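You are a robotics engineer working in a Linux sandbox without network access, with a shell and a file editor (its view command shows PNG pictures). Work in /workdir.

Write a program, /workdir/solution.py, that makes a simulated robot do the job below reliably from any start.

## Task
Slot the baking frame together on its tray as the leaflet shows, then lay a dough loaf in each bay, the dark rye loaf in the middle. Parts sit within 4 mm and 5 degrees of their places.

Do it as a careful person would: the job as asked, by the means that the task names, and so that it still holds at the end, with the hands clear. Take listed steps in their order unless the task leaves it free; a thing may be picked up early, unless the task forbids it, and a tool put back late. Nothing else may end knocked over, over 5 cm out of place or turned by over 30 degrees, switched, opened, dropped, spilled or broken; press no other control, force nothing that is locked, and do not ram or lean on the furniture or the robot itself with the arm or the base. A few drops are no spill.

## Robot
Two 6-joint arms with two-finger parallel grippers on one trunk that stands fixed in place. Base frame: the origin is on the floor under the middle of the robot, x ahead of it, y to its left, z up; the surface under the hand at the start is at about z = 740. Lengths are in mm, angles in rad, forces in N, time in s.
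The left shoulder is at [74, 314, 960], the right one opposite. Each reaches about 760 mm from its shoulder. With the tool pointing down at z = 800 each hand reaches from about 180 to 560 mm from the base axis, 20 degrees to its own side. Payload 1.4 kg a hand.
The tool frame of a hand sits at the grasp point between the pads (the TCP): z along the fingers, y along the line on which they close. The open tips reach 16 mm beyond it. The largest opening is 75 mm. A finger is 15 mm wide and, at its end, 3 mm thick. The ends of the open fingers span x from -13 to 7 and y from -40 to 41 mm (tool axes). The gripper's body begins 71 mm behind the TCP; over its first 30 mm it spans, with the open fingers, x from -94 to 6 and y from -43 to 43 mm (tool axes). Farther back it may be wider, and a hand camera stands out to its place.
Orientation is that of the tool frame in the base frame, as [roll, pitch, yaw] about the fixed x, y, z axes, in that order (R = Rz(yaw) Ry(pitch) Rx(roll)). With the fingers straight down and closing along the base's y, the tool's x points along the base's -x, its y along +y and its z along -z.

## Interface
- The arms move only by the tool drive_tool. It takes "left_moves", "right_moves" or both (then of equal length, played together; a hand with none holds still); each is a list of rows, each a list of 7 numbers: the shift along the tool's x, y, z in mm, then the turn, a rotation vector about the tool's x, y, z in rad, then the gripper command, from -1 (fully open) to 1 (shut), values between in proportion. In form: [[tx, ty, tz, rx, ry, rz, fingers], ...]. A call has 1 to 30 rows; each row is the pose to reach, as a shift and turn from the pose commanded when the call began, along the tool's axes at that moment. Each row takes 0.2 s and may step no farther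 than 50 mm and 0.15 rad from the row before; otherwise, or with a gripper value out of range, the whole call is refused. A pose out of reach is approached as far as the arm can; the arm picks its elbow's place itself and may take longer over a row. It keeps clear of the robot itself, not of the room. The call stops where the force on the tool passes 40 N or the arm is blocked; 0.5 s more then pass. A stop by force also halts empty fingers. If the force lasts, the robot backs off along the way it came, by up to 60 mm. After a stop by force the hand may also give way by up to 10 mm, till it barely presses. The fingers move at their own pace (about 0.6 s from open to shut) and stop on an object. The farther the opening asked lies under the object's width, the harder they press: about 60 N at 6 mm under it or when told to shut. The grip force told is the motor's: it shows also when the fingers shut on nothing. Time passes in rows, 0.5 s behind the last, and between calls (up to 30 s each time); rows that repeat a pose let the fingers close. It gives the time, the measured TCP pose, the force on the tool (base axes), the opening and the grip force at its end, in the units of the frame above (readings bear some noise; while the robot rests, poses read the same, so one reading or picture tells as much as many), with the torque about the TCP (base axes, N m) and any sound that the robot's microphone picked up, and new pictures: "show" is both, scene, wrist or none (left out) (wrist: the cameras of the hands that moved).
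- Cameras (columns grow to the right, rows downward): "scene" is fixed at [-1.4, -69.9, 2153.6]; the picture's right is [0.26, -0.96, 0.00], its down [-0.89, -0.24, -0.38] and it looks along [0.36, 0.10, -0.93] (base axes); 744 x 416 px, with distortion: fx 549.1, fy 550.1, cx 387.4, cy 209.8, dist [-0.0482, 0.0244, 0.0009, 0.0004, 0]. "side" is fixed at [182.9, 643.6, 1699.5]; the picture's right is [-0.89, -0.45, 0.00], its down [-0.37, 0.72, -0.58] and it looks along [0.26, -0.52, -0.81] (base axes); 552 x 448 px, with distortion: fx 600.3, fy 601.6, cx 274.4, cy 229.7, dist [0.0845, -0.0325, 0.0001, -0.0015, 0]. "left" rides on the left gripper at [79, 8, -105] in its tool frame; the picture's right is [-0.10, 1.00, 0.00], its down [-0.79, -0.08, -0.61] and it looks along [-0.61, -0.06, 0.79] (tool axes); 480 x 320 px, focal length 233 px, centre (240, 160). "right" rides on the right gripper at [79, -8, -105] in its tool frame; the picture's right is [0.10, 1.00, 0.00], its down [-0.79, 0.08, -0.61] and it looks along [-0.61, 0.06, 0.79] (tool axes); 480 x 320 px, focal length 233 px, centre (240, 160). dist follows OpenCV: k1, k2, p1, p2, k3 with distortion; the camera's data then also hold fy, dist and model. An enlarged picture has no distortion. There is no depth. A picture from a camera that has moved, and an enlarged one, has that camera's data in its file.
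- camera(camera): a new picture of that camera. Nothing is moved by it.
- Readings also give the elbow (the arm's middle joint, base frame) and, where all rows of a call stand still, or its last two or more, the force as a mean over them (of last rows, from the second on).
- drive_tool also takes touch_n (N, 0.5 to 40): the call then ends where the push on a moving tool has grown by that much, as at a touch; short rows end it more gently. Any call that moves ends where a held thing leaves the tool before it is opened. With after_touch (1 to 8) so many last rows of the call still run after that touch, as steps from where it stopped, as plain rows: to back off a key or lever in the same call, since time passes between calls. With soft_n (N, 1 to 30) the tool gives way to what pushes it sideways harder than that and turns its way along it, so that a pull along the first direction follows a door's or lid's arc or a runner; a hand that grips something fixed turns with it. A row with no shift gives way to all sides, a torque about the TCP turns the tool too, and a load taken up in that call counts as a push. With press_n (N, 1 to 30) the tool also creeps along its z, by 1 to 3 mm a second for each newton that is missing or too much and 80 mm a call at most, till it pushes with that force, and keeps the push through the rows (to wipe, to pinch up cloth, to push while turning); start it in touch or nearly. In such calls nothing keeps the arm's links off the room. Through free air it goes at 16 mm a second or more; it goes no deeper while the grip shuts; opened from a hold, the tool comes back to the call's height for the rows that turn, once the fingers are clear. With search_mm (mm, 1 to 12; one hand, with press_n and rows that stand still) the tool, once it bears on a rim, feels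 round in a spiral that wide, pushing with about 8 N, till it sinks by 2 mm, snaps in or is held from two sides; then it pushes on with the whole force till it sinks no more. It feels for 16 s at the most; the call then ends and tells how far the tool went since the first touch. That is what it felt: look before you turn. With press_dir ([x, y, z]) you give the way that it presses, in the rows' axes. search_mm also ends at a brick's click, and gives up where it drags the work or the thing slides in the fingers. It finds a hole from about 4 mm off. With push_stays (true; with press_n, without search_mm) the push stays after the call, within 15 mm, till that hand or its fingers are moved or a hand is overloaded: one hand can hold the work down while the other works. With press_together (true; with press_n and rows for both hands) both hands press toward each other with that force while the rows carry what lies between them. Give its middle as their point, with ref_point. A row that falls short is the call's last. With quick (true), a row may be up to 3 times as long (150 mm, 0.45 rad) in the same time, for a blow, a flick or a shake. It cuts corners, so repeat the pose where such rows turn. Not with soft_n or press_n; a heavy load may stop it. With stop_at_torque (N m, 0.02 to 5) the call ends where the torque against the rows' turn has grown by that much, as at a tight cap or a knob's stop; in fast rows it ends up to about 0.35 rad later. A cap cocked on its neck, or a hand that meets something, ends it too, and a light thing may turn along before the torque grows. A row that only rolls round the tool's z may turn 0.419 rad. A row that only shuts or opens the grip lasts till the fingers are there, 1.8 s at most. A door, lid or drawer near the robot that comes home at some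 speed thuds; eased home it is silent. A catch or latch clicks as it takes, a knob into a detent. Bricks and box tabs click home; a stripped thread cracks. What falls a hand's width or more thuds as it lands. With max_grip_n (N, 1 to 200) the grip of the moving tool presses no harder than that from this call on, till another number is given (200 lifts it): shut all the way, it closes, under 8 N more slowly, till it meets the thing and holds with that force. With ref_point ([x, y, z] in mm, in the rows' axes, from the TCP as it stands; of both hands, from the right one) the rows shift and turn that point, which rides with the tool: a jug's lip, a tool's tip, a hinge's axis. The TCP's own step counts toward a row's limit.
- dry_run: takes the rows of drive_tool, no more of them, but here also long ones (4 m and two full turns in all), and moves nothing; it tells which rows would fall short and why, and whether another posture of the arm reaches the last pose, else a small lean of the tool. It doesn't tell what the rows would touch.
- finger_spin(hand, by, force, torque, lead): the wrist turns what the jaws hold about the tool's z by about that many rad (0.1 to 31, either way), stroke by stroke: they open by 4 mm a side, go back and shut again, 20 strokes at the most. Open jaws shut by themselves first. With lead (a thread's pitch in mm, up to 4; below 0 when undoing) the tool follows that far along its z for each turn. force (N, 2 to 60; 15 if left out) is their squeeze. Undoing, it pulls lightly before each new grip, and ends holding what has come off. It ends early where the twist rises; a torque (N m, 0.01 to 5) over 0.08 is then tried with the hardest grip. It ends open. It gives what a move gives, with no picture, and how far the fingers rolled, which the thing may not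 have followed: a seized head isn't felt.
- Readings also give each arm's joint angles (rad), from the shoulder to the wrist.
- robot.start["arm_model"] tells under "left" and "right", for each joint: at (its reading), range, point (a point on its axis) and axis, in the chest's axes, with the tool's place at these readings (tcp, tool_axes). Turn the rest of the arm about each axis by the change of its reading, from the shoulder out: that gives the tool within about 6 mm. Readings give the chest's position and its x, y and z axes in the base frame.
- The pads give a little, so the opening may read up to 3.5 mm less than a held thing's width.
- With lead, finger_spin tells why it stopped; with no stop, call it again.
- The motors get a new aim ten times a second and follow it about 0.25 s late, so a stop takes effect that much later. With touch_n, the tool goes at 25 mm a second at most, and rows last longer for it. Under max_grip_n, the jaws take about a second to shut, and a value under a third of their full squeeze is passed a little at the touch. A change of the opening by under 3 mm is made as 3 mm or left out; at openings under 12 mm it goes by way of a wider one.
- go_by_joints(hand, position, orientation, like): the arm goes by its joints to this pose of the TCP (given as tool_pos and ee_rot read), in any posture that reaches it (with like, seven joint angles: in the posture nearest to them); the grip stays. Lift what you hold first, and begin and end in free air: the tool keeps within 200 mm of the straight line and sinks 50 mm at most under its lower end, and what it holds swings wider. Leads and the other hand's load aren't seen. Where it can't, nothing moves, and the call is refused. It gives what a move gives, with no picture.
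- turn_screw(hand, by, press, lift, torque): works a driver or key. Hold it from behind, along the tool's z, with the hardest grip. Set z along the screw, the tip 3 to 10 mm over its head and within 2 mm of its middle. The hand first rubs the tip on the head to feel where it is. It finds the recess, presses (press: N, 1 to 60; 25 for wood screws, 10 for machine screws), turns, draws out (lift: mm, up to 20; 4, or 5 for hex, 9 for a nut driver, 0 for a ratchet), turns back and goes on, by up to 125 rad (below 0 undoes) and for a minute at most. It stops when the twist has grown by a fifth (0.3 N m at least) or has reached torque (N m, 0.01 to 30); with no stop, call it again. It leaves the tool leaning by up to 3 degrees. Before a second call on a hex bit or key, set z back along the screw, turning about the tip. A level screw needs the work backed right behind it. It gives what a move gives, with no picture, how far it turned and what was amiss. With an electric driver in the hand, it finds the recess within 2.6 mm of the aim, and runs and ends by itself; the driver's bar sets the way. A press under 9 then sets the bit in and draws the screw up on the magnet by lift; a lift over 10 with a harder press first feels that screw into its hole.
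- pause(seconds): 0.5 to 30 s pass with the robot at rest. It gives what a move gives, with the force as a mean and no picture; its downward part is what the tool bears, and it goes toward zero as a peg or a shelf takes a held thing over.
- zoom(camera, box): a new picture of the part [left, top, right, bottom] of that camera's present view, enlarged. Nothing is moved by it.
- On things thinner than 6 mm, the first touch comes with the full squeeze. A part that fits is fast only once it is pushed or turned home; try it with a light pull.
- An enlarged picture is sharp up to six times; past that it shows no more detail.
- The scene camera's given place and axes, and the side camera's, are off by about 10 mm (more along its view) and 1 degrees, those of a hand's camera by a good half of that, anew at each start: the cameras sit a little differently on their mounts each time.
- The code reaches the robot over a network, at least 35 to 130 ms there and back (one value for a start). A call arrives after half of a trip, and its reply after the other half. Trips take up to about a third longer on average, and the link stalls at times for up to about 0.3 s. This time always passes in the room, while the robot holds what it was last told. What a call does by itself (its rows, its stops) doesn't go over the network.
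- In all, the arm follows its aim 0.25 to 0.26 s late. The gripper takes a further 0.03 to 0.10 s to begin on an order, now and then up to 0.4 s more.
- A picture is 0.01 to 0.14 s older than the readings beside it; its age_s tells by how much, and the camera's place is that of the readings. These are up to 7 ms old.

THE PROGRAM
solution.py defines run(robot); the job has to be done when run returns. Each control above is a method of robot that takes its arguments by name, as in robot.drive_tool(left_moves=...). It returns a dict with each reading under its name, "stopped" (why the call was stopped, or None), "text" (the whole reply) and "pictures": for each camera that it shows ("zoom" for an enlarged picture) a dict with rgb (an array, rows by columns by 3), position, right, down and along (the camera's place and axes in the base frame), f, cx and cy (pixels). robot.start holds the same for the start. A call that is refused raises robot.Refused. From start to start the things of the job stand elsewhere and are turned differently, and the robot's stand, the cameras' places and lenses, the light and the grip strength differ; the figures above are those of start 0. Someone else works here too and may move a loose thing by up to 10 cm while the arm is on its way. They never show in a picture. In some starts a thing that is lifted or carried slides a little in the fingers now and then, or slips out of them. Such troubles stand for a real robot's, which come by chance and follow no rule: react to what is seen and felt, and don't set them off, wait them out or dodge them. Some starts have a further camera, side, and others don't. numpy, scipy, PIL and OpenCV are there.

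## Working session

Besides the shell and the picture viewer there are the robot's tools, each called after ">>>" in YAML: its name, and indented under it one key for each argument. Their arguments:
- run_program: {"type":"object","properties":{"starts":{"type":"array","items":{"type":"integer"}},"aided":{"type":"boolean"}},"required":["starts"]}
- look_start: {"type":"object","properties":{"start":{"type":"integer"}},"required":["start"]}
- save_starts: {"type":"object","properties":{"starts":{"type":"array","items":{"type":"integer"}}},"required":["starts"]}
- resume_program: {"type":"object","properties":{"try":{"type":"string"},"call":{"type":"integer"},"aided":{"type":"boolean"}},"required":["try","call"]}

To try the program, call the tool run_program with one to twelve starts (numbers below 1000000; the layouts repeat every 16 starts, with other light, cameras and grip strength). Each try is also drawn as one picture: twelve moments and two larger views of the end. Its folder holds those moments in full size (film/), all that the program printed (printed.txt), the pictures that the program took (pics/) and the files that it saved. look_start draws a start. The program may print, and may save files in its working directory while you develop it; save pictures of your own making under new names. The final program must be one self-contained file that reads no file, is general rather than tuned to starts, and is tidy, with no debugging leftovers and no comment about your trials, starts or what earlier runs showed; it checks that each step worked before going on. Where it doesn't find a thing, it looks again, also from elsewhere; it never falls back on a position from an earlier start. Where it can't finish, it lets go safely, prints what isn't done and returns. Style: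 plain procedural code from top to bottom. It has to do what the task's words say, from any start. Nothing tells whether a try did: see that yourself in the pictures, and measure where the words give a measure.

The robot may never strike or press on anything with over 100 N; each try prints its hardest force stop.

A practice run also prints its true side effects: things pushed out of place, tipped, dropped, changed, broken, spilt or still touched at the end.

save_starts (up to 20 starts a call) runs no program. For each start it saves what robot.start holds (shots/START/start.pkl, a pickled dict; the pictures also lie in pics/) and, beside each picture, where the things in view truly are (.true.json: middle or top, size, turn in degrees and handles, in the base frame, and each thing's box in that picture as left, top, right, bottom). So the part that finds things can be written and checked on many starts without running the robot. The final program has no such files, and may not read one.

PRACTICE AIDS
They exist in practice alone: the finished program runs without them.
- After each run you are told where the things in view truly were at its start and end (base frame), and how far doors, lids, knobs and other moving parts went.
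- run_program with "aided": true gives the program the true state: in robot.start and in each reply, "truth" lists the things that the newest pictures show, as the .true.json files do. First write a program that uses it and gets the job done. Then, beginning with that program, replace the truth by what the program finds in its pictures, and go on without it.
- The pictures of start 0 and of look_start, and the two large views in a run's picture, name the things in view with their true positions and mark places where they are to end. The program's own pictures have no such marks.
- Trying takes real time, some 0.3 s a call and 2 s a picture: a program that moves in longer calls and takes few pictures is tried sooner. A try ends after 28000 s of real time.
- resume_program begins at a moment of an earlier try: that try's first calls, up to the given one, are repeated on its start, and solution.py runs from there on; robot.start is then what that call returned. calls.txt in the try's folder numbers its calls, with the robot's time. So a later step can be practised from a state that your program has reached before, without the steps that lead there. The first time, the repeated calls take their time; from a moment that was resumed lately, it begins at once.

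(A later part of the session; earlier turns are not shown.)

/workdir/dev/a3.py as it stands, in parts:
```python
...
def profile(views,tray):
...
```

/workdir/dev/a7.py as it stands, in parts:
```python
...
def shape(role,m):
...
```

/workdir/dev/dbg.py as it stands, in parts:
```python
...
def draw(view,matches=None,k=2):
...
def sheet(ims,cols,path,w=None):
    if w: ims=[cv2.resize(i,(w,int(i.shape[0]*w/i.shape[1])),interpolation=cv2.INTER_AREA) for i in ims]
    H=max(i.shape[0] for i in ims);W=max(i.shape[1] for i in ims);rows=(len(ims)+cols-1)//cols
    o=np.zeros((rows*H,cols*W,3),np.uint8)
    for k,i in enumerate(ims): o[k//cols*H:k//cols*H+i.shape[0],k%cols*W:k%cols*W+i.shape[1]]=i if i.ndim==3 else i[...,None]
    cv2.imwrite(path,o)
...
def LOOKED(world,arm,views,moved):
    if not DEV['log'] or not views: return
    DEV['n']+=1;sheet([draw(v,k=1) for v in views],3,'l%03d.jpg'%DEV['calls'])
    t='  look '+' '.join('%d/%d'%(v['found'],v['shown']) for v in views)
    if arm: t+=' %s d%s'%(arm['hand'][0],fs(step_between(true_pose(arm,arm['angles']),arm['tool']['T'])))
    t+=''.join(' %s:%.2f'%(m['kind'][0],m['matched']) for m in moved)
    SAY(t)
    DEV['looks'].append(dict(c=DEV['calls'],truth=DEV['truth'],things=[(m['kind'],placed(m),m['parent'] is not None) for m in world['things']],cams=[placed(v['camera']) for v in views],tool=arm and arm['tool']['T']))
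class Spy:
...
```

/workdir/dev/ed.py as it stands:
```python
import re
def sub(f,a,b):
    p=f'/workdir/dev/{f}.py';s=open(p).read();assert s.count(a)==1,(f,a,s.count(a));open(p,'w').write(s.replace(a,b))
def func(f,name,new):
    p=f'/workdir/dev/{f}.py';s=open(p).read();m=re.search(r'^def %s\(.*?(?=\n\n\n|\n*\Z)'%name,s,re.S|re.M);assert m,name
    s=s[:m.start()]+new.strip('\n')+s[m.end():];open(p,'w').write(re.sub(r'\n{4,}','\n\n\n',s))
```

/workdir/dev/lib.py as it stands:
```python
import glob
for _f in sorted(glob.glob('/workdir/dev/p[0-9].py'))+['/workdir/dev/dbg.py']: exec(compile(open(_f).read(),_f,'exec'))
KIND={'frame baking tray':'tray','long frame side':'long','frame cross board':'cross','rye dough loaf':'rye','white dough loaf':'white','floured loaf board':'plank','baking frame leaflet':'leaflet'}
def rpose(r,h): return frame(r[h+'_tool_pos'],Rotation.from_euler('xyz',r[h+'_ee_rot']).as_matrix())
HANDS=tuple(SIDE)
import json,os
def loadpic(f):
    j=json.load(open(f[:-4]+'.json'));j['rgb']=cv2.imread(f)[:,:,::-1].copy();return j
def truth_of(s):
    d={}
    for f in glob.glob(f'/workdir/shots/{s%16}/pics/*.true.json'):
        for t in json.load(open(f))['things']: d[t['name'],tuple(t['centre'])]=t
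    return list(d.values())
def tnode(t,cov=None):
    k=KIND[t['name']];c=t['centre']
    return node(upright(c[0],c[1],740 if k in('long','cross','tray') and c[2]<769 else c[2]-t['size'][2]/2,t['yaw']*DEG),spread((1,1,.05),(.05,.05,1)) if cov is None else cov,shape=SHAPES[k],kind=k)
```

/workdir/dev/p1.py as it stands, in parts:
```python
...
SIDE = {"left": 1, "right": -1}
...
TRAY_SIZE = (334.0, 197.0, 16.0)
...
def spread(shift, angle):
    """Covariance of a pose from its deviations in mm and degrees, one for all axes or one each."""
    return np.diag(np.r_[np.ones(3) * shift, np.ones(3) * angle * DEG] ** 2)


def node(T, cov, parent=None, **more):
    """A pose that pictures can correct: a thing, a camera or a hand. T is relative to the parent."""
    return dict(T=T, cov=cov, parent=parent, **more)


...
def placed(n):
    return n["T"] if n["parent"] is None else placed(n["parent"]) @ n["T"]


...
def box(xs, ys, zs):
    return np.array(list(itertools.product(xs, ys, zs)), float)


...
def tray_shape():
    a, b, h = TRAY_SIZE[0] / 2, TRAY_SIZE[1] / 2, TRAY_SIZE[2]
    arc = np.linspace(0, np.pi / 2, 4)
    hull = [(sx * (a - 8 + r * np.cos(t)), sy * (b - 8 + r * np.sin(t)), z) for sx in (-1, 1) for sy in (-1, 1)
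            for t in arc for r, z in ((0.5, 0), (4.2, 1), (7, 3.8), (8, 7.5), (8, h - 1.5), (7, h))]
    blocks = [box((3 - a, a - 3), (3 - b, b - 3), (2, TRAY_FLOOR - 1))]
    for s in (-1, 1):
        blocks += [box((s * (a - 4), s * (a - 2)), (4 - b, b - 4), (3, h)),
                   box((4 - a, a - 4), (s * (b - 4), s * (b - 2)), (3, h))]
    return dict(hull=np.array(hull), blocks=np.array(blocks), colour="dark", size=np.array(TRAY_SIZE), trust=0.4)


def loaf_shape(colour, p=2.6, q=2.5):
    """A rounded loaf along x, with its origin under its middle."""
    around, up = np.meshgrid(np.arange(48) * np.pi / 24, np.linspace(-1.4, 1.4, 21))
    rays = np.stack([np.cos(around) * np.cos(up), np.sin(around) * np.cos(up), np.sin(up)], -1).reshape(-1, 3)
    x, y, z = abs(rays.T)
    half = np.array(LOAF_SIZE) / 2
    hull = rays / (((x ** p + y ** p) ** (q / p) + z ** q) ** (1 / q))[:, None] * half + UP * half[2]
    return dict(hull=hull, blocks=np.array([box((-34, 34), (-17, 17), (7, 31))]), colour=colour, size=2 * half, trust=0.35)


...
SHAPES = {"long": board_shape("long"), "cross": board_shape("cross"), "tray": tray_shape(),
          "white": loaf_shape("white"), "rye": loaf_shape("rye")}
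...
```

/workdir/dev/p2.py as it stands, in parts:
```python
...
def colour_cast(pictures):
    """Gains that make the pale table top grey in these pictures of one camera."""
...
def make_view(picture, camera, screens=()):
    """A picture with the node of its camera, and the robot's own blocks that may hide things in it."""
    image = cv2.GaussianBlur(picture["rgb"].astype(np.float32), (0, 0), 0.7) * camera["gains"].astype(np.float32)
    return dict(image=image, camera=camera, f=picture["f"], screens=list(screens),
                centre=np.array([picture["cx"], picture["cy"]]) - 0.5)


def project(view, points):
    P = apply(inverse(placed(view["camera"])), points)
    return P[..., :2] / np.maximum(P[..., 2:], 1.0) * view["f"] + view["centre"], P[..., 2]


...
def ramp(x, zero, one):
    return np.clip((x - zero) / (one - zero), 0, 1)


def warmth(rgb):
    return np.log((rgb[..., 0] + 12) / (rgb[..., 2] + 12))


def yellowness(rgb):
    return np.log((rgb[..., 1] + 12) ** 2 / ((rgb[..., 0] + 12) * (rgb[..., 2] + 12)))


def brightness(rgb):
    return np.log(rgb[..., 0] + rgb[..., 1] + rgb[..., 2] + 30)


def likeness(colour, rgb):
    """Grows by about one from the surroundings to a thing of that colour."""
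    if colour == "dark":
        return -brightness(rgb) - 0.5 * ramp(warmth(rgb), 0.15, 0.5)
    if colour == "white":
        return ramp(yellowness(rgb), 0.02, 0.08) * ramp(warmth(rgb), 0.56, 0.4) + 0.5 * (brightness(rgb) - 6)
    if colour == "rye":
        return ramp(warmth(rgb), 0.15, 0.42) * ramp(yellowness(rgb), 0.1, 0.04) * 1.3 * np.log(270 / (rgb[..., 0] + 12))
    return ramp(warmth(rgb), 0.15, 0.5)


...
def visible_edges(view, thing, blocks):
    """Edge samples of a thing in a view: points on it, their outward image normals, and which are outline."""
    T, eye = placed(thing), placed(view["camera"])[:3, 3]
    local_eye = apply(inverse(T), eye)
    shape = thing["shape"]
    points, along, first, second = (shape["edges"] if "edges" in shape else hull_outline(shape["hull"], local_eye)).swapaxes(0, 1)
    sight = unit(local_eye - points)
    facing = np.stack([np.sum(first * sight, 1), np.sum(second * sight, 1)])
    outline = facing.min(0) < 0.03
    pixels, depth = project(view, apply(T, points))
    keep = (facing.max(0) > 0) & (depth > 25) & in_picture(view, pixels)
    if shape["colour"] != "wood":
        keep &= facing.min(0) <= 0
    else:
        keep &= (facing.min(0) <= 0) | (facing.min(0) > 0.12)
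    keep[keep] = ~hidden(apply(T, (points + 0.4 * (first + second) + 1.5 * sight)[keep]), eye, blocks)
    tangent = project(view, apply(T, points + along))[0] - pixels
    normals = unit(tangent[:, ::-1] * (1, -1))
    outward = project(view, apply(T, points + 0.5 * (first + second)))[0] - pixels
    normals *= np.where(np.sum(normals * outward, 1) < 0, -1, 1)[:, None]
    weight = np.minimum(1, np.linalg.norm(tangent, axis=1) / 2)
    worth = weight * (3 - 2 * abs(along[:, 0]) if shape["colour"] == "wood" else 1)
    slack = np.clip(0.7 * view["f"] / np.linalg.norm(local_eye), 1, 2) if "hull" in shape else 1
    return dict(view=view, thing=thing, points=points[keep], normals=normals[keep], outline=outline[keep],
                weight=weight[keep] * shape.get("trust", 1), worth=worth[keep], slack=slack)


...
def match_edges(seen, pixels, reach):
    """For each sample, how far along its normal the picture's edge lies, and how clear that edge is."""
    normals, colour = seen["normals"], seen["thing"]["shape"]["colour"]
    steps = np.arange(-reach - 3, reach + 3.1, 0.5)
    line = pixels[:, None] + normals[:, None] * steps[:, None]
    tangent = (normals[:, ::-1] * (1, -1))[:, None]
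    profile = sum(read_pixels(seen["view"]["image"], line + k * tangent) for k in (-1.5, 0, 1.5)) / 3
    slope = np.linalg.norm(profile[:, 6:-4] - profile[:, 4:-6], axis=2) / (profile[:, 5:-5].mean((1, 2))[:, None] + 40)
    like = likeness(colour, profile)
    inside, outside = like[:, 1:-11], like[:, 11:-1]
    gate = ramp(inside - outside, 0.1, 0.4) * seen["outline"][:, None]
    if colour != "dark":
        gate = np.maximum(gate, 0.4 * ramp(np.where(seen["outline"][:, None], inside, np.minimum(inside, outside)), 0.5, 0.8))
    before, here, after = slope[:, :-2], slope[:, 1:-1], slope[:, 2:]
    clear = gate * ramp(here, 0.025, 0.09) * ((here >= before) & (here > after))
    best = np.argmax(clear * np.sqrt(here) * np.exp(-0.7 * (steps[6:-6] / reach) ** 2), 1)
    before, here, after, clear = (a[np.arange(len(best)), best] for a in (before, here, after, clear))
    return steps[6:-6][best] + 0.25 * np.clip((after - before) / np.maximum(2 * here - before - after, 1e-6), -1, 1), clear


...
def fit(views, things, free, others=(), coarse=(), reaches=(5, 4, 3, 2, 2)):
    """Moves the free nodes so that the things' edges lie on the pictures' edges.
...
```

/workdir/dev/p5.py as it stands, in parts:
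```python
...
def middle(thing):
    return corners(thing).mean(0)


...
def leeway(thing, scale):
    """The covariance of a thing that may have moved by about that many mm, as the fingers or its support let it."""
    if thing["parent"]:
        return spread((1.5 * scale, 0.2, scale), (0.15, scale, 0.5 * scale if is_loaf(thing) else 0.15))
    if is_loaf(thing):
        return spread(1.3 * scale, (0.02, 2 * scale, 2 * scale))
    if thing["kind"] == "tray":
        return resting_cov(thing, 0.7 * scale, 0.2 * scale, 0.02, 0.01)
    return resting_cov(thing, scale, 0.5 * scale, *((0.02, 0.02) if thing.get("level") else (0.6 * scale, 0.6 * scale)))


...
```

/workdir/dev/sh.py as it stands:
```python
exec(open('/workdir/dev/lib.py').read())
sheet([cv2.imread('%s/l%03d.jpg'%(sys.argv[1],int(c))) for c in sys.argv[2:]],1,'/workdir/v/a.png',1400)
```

View /workdir/v/a.png

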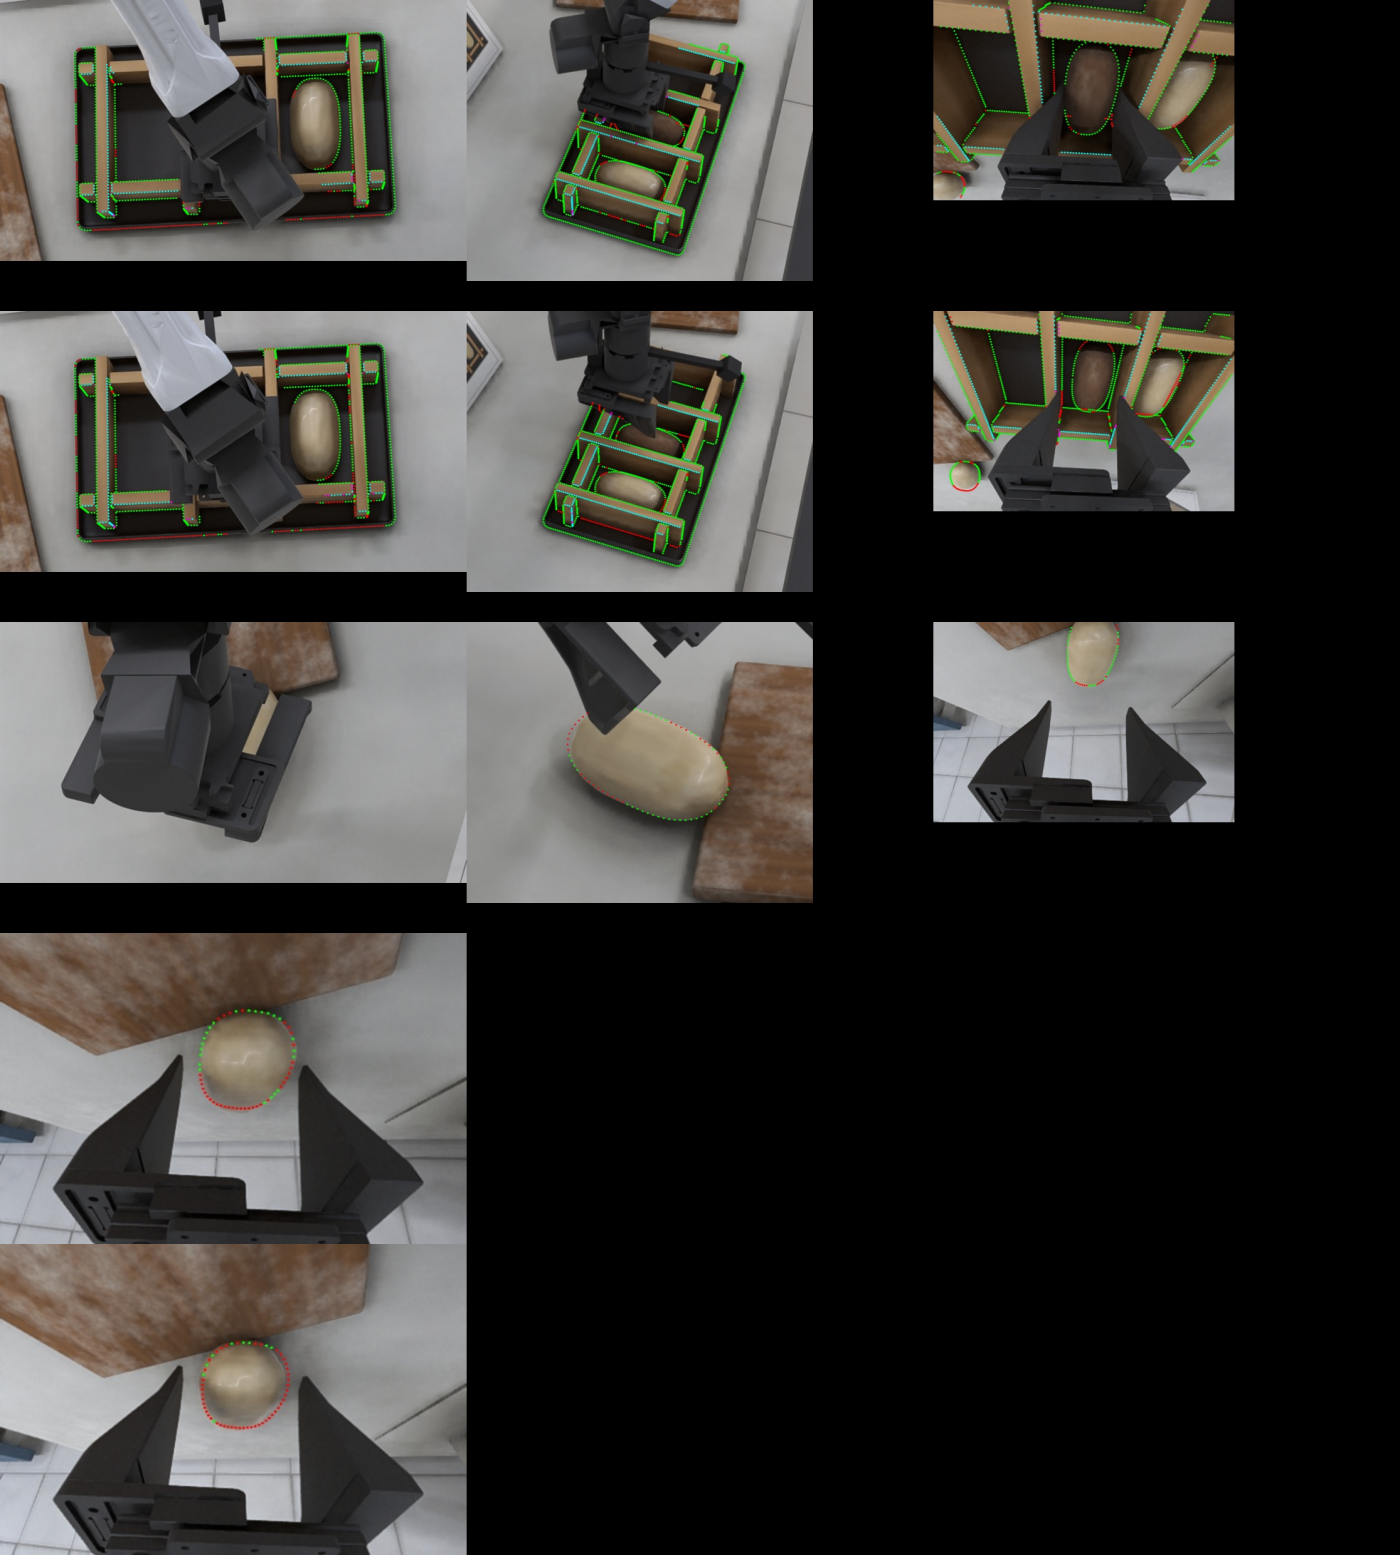

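```bash
cd /workdir && awk '{c=substr($1,2)+0} c>=415 && c<=475' runs/011_start12/log.txt | cut -c1-160; python dev/sh.py runs/011_start12 424 440 445 466 2>&1 | tail -1;  ls runs/011_start12 | grep 'l4[2-7]' | tr '\n' ' '
```

```text
c415   look 368/375 589/651 525/590 r d[0.4 -0.8 1.7 | 0.07 0.04 0.05] r:0.80
c415 left at [-2.7 -4.5 -2.9 | -0.00 -0.73 -2.35]
c415 == white -88.0 X
c420 == detour R13(u6 t8 l-30) (635.0 -230.0 740.0) yaw 45.00 tilt 0.0 0.0
c424   look 10/13 40/43 46/85 r d[-0.5 -0.4 -0.1 | -0.03 -0.02 0.07] w:0.83
c426   look 45/72 r d[-0.1 0.1 -0.1 | -0.02 0.01 0.04]
c426 SEARCH
c432 == white -88.0 X
c436 == detour R13(u9 t24 l-24) (635.0 -230.0 740.0) yaw 22.50 tilt 0.0 0.0
c440   look 33/35 39/42 102/149 r d[0.2 0.1 -0.4 | -0.05 -0.01 0.05] w:0.83
c442   look 96/138 r d[-0.0 -0.1 -0.4 | 0.00 0.01 0.02]
c446   look 43/75 r d[-0.2 -0.3 -0.3 | -0.00 0.05 0.01]
c450 grip miss 6.1
c450 SEARCH
c456 == white -88.0 X
c460 == detour R13(u19 t16 l-24) (635.0 -230.0 740.0) yaw 22.50 tilt 0.0 0.0
c464   look 31/34 29/31 98/132 r d[1.0 0.5 -0.3 | -0.05 0.02 -0.14] w:0.81
c466   look 83/104 r d[0.0 0.2 -0.2 | 0.02 0.03 0.04]
c469   look 43/68 r d[-0.2 -0.2 -0.1 | -0.02 0.03 0.03]
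c473 grip miss 2.7
c473 SEARCH
AttributeError: 'NoneType' object has no attribute 'shape'
l424.jpg l426.jpg l440.jpg l442.jpg l446.jpg l464.jpg l466.jpg l469.jpg 
```

```bash
cd /workdir && cat > dev/sh.py <<'E'
exec(open('/workdir/dev/lib.py').read())
def crop(i):
    m=i.max(2)>12; return i[:np.flatnonzero(m.sum(1)>20)[-1]+1,:np.flatnonzero(m.sum(0)>20)[-1]+1]
ims=[crop(cv2.imread('%s/l%03d.jpg'%(sys.argv[1],int(c)))) for c in sys.argv[2:]]
ims=[cv2.resize(i,(int(i.shape[1]*260/i.shape[0]),260),interpolation=cv2.INTER_AREA) for i in ims]
rows=[[]]
for i in ims:
    if sum(j.shape[1] for j in rows[-1])+i.shape[1]>1300 and rows[-1]: rows.append([])
    rows[-1].append(i)
sheet([np.hstack(r) for r in rows],1,'/workdir/v/a.png')
E
python dev/sh.py runs/011_start12 424 440 426 446 469; cat dev/mv.py; python dev/mv.py runs/011_start12 441 450
```

```text
import pickle,sys,numpy as np
np.set_printoptions(suppress=True,linewidth=200,precision=1)
M,L=pickle.load(open(sys.argv[1]+'/log.pkl','rb'));last={}
for m in M:
    if int(sys.argv[2])<=m['c']<=int(sys.argv[3]): print(m['c'],'dq',np.round(1e3*(m['q']-last[m['h']])).astype(int),'lag',np.round(1e3*(m['cmd']-m['q'])).astype(int),m['T'][:3,3],'w',m['w'],np.round(m['f']).astype(int))
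    last[m['h']]=m['q']
441 dq [-12  21  46 -55  52  36] lag [ -8  26  -1 -11  16  11] [ 689.3 -368.7  821.9] w 67.8 [-7  1  2]
443 dq [  1  -2   2 -14 -12   6] lag [ -1   1 -11  -4 -12   8] [ 692.2 -370.2  824.2] w 67.8 [-1  0  1]
444 dq [ 0  3 -6  5  2 -2] lag [ 0 -4 -3 22 -3  2] [ 692.  -370.   823.3] w 67.8 [10 -1  0]
445 dq [  -6   48   72 -116   21    3] lag [ -7  24  20 -19  12  10] [ 692.4 -369.9  781.8] w 67.8 [-3  2  3]
447 dq [ 2  0 -2 -3 -6 -1] lag [ -2  -1  26 -19 -14 -12] [ 693.2 -369.5  782.5] w 67.8 [ 6 -1  2]
448 dq [ 0 -2  5 -8 -1 -2] lag [  0   1  18 -11 -21 -12] [ 694.1 -369.9  782.2] w 67.8 [12 -1  2]
449 dq [ 0 -2  4 -1  0 -2] lag [  0   0  17   5 -21 -13] [ 693.8 -369.8  782.1] w 67.8 [0 0 0]
450 dq [ 1  0  0  0 -2  0] lag [ -1  -1  20   4 -19 -13] [ 693.8 -369.7  782. ] w 67.8 [2 0 2]
```

View /workdir/v/a.png

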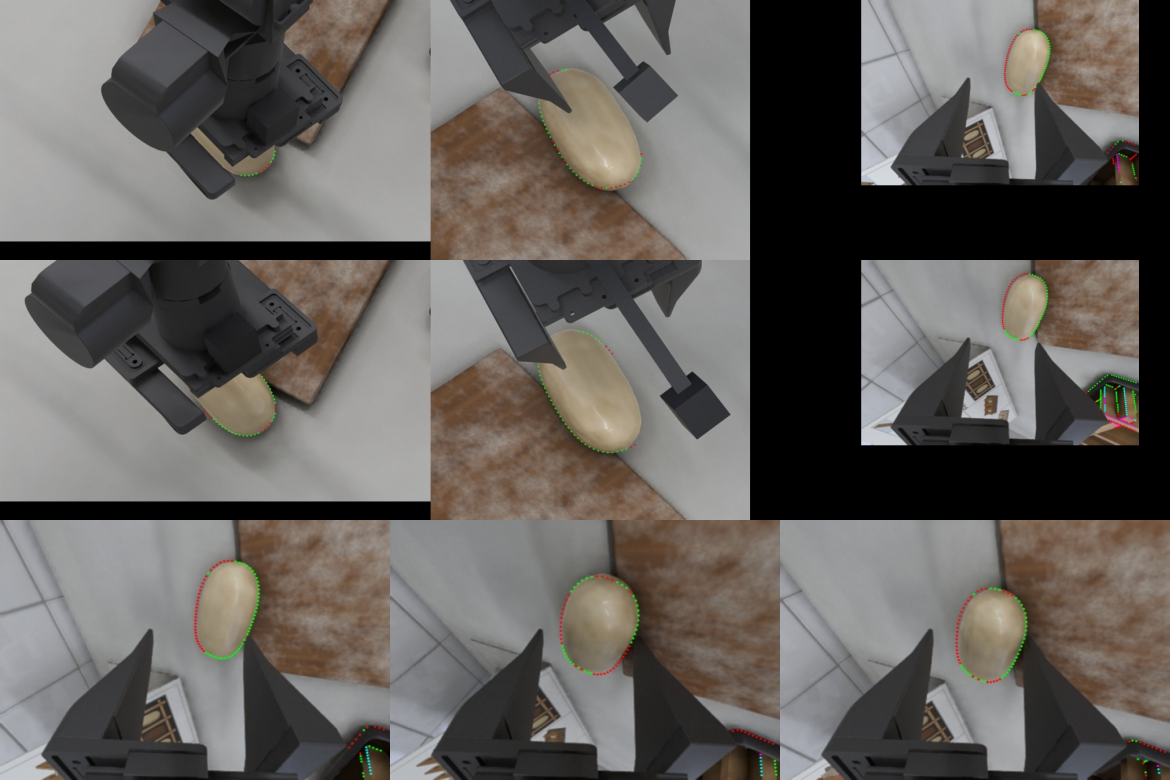

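```bash
cd /workdir && cat dev/lib.py; ls runs/011_start12/pics | tail -40 | tr '\n' ' '; sed -n '424,428p' runs/011_start12/calls.txt | cut -c1-150
```

```text
import glob
for _f in sorted(glob.glob('/workdir/dev/p[0-9].py'))+['/workdir/dev/dbg.py']: exec(compile(open(_f).read(),_f,'exec'))
KIND={'frame baking tray':'tray','long frame side':'long','frame cross board':'cross','rye dough loaf':'rye','white dough loaf':'white','floured loaf board':'plank','baking frame leaflet':'leaflet'}
def rpose(r,h): return frame(r[h+'_tool_pos'],Rotation.from_euler('xyz',r[h+'_ee_rot']).as_matrix())
HANDS=tuple(SIDE)
import json,os
def loadpic(f):
    j=json.load(open(f[:-4]+'.json'));j['rgb']=cv2.imread(f)[:,:,::-1].copy();return j
def truth_of(s):
    d={}
    for f in glob.glob(f'/workdir/shots/{s%16}/pics/*.true.json'):
        for t in json.load(open(f))['things']: d[t['name'],tuple(t['centre'])]=t
    return list(d.values())
def tnode(t,cov=None):
    k=KIND[t['name']];c=t['centre']
    return node(upright(c[0],c[1],740 if k in('long','cross','tray') and c[2]<769 else c[2]-t['size'][2]/2,t['yaw']*DEG),spread((1,1,.05),(.05,.05,1)) if cov is None else cov,shape=SHAPES[k],kind=k)
533_right.json 533_right.png 538_zoom.json 538_zoom.png 539_zoom.json 539_zoom.png 540_zoom.json 540_zoom.png 541_zoom.json 541_zoom.png 542_zoom.json 542_zoom.png 543_zoom.json 543_zoom.png 544_zoom.json 544_zoom.png 545_zoom.json 545_zoom.png 547_zoom.json 547_zoom.png 548_zoom.json 548_zoom.png 549_right.json 549_right.png 551_right.json 551_right.png 557_right.json 557_right.png 564_zoom.json 564_zoom.png 565_zoom.json 565_zoom.png 566_zoom.json 566_zoom.png 567_zoom.json 567_zoom.png 568_zoom.json 568_zoom.png 569_zoom.json 569_zoom.png 424 620.5 s camera
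425 622.8 s drive_tool
426 622.9 s camera
427 624.9 s drive_tool
428 631.5 s drive_tool
```

```bash
cd /workdir && cat >> dev/lib.py <<'E'
def callpics(run):
    calls=[l.split() for l in open(run+'/calls.txt') if l[0].isdigit()]
    cs=[int(c[0]) for c in calls if c[3] in('camera','zoom')]
    fs_=sorted([f for f in glob.glob(run+'/pics/*.png') if not os.path.basename(f).startswith('000_')],key=lambda f:int(os.path.basename(f).split('_')[0]))
    assert len(cs)==len(fs_),(len(cs),len(fs_))
    return dict(zip(cs,fs_))
def relook(run,c):
    """views and things of a logged look"""
    M,L=pickle.load(open(run+'/log.pkl','rb'));P=callpics(run);l=[l for l in L if l['c']==c][0];n=len(l['cams']);views=[]
    for k,T in enumerate(l['cams']):
        f=P[c-n+1+k];p=loadpic(f);name=f[:-4].split('_')[-1]
        if name=='zoom': name='scene' if T[2,3]>1950 else 'side'
        g=l['gains'][k] if 'gains' in l else colour_cast([loadpic(f'{run}/pics/000_{name}.png')]+([loadpic([x for x in P.values() if name in x][0])] if name in SIDE else []))
        views.append(make_view(p,node(T,spread(1,.2),gains=g),l['screens'][k] if 'screens' in l else ()))
    return views,[node(T,None,kind=k,shape=SHAPES[k]) for k,T,h in l['things']]
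E
python - <<'E'
exec(open('/workdir/dev/ed.py').read())
sub('dbg',"cams=[placed(v['camera']) for v in views],","cams=[placed(v['camera']) for v in views],gains=[v['camera']['gains'] for v in views],screens=[np.array(v['screens'],np.float32) for v in views],")
E
ls runs/011_start12/pics | head -5; cat > dev/b1.py <<'E'
exec(open('/workdir/dev/lib.py').read())
ims=[]
for run,c in (('runs/011_start12',426),('runs/011_start1',399),('runs/011_start1',384)):
    views,things=relook(run,c);v=views[-1];print(v['camera']['gains'])
    t=max([t for t in things if t['kind']=='white'],key=lambda t:t['T'][0,3]-t['T'][1,3])
    p=project(v,middle(t))[0].astype(int);im=v['image'][max(0,p[1]-80):p[1]+80,p[0]-70:p[0]+70]
    row=v['image'][p[1],p[0]-56:p[0]-20:3]
    print(row.astype(int).T, warmth(row), yellowness(row),likeness('white',row),sep='\n')
    ims+=[im[...,::-1].astype(np.uint8)]+[np.clip(x,0,255).astype(np.uint8) for x in (warmth(im)*400,yellowness(im)*1500+40,likeness('white',im)*150+60)]
sheet(ims,4,'v/a.png',210)
E
python dev/b1.py
```

```text
000_left.json
000_left.png
000_right.json
000_right.png
000_scene.json
[0.9  0.99 1.13]
[[140 139 139 141 139 139 135 127 122 138 146 148]
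 [142 140 141 142 140 140 135 128 121 131 136 137]
 [142 140 141 143 141 140 135 126 117 115 113 114]]
[-0.01 -0.01 -0.01 -0.01 -0.01 -0.01 -0.    0.01  0.04  0.17  0.23  0.24]
[0.01 0.01 0.01 0.   0.   0.01 0.01 0.02 0.03 0.07 0.09 0.09]
[0.06 0.05 0.06 0.06 0.06 0.05 0.04 0.09 0.11 0.77 1.03 1.03]
[0.91 0.99 1.13]
[[151 152 149 147 142 131 114 103 104 107 113 126]
 [151 152 150 147 142 126 107  94  94  95 100 112]
 [149 150 146 144 139 119  97  83  79  77  80  91]]
[0.01 0.02 0.02 0.02 0.02 0.09 0.14 0.19 0.24 0.29 0.3  0.29]
[0.01 0.01 0.02 0.01 0.02 0.03 0.03 0.03 0.07 0.07 0.09 0.08]
[0.09 0.09 0.15 0.08 0.06 0.14 0.1  0.11 0.66 0.75 0.89 0.94]
[0.91 0.99 1.13]
[[130 133 130 127 129 120 126 136 144 143 144 152]
 [131 132 131 126 129 112 114 123 130 130 130 138]
 [127 130 127 124 124  99  95 101 104 104 103 112]]
[0.02 0.02 0.02 0.03 0.04 0.17 0.25 0.27 0.29 0.29 0.3  0.28]
[0.03 0.02 0.03 0.02 0.03 0.05 0.07 0.1  0.11 0.11 0.12 0.1 ]
[0.24 0.03 0.11 0.01 0.23 0.4  0.84 0.98 1.01 1.01 1.01 1.04]
```

View /workdir/v/a.png

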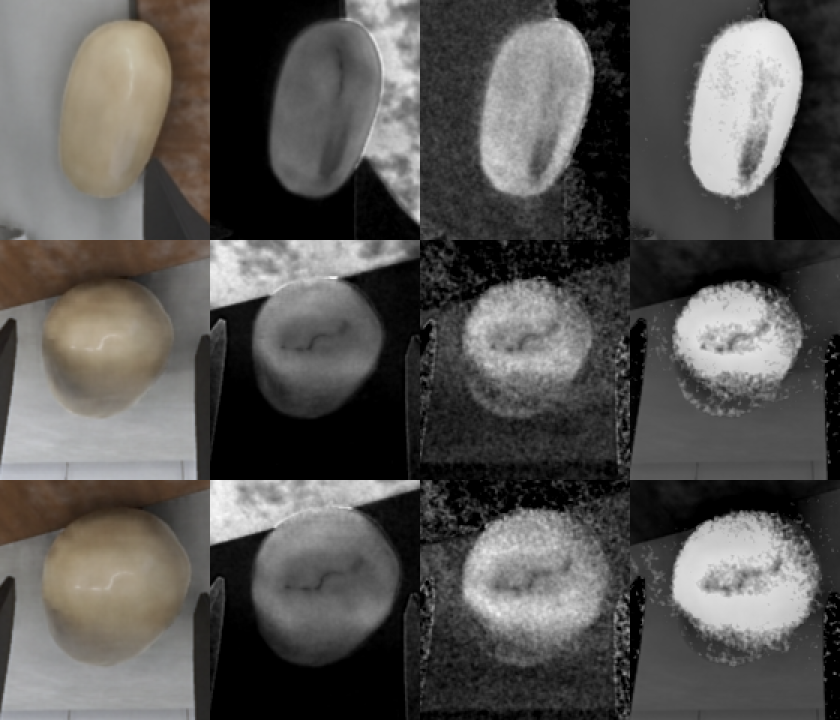

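```bash
cd /workdir && cat > dev/b2.py <<'E'
exec(open('/workdir/dev/lib.py').read())
out=[];ims=[]
for run,cs in (('runs/011_start12',(424,426,440,442,446,464,466,469)),('runs/011_start1',(317,319,321,380,382,384,395,397,399))):
  for c in cs:
    views,things=relook(run,c);v=views[-1];eye=v['camera']['T'][:3,3]
    L=[l for l in pickle.load(open(run+'/log.pkl','rb'))[1] if l['c']==c][0]
    t=min([t for t in things if t['kind']=='white'],key=lambda t:np.linalg.norm(t['T'][:3,3]-L['tool'][:3,3]));t['cov']=leeway(t,.6)
    fit([v],[t],[t]);out.append('%d/%d'%(t['found'],t['shown']))
    p=project(v,middle(t))[0].astype(int)*2;ims.append(draw(v)[max(0,p[1]-170):p[1]+170,p[0]-140:p[0]+140])
print(*out);sheet(ims,6,'v/a.png',190)
E
python dev/b2.py; python - <<'E'
exec(open('/workdir/dev/ed.py').read())
sub('p2',"""        return ramp(yellowness(rgb), 0.02, 0.08) * ramp(warmth(rgb), 0.56, 0.4) + 0.5 * (brightness(rgb) - 6)""",
"""        pale = ramp(warmth(rgb), 0.05, 0.17) * ramp(warmth(rgb), 0.54, 0.38)
        return pale * (0.55 + 0.55 * ramp(yellowness(rgb), 0.02, 0.08)) + 0.5 * np.minimum(brightness(rgb) - 5.7, 0)""")
sub('p2',"""    like = likeness(colour, profile)
""","""    if colour == "white":
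        slope = np.hypot(slope, 1.5 * (warmth(profile[:, 6:-4]) - warmth(profile[:, 4:-6])))
    like = likeness(colour, profile)
""")
E
python dev/b2.py
```

```text
26/50 30/52 29/50 35/53 34/55 29/46 32/49 32/53 48/50 52/55 50/65 31/39 42/51 27/51 35/47 35/46 9/47
27/50 30/52 32/50 35/53 35/55 34/46 33/49 33/53 48/50 53/55 50/65 31/39 43/51 32/50 37/47 34/46 27/47
```

View /workdir/v/a.png

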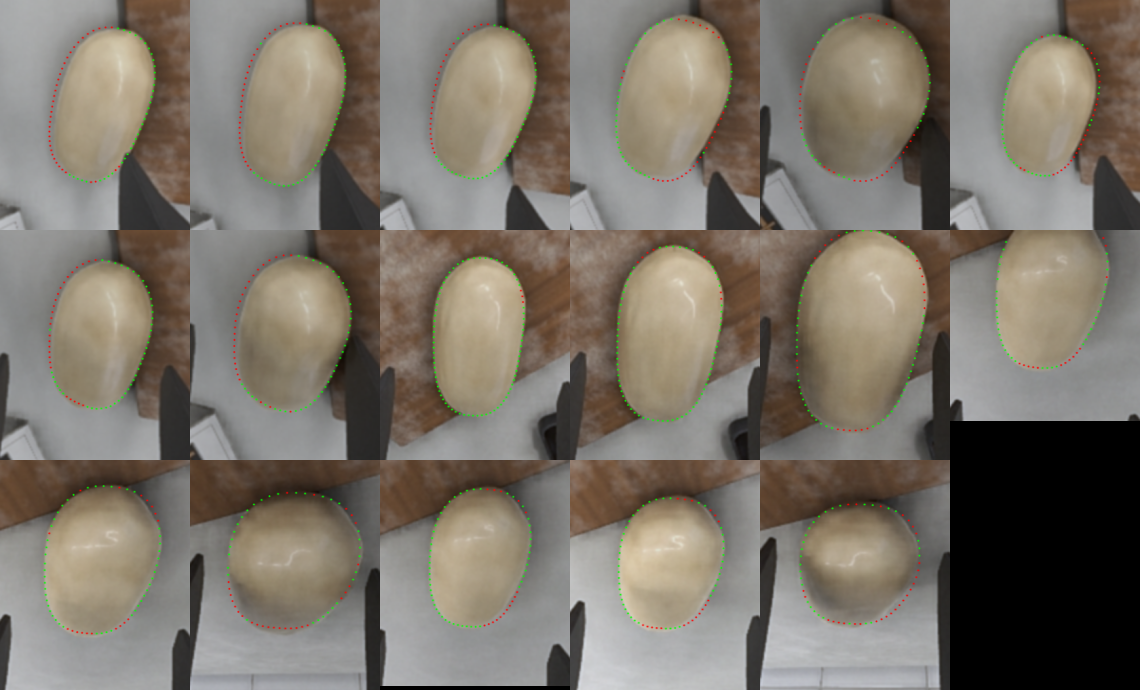

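```bash
cd /workdir && python - <<'E'
exec(open('/workdir/dev/ed.py').read())
sub('p2',"""    slack = np.clip(0.7 * view["f"] / np.linalg.norm(local_eye), 1, 2) if "hull" in shape else 1""",
"""    slack = np.clip(shape.get("rough", 0) * view["f"] / np.linalg.norm(local_eye), 1, 3)""")
sub('p1',"size=np.array(TRAY_SIZE), trust=0.4)","size=np.array(TRAY_SIZE), trust=0.4, rough=0.7)")
sub('p1',"""    return dict(hull=hull, blocks=np.array([box((-34, 34), (-17, 17), (7, 31))]), colour=colour, size=2 * half, trust=0.35)""",
"""    core = box((-34, 34), (-17, 17), (7, 31))
    return dict(hull=hull, blocks=core[None], colour=colour, size=2 * half, trust=0.35, rough=1.3)""")
sub('p5',"        return spread(1.3 * scale, (0.02, 2 * scale, 2 * scale))","        return spread(1.3 * scale, (4 * scale, 2 * scale, 2 * scale))")
E
sed -i "s/t\['cov'\]=leeway(t,.6)/t['cov']=leeway(t,3)/; s/out.append('%d\/%d'%(t\['found'\],t\['shown'\]))/out.append('%d\/%d r%.0f'%(t['found'],t['shown'],t['T'][2,1]\/DEG))/; s/fit(\[v\],\[t\],\[t\])/fit(views,[t],[t],coarse=[t])/" dev/b2.py; python dev/b2.py; cat dev/a11.py
```

```text
132/208 r12 51/51 r8 156/207 r12 53/53 r1 55/56 r4 135/202 r12 48/48 r1 52/52 r3 102/209 r3 55/55 r6 64/64 r12 100/197 r6 48/52 r7 41/50 r1 115/205 r5 44/46 r5 38/45 r2
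exec(open('dev/lib.py').read())
for d in sorted(glob.glob('runs/008_*'))[int(sys.argv[1])::2]:
    z=sorted(glob.glob(d+'/pics/*zoom.png'));s=int(d[14:]);P=[loadpic(f) for f in z];tr=[t for t in truth_of(s) if KIND[t['name']] in SHAPES]
    for c in(0,3):
        cam=node(camera_pose(P[c]),spread((8,8,15),.7),gains=colour_cast(P[c]['rgb']));V=[make_view(p,cam) for p in P[c:c+3]]
        fit(V[:2],[tnode(t) for t in tr if 'dough' not in t['name']],[cam],coarse=[cam])
        known=[];o='';t0=time.time()
        for ks,n in((['tray'],1),(['long','cross'],7),(['white'],3),(['rye'],2)):
          for _ in range(n):
            CAND.clear();t=detect(V[1:],ks,known)
            if t:
                k=t['kind'];e=min(np.linalg.norm(middle(t)[:2]-u['centre'][:2]) for u in tr if KIND[u['name']]==k)
                known.append(t)
                o+=(' %s%d/%d'%(k[0],100*t['matched'],100*t['score']) if k=='rye' or e>8 else k[0])+('!%d '%e if e>8 else '')
            else: o+=' -%d '%(100*max([c['matched']+c['score'] for c in CAND]+[0]));break
        print(s,o,flush=True)
```

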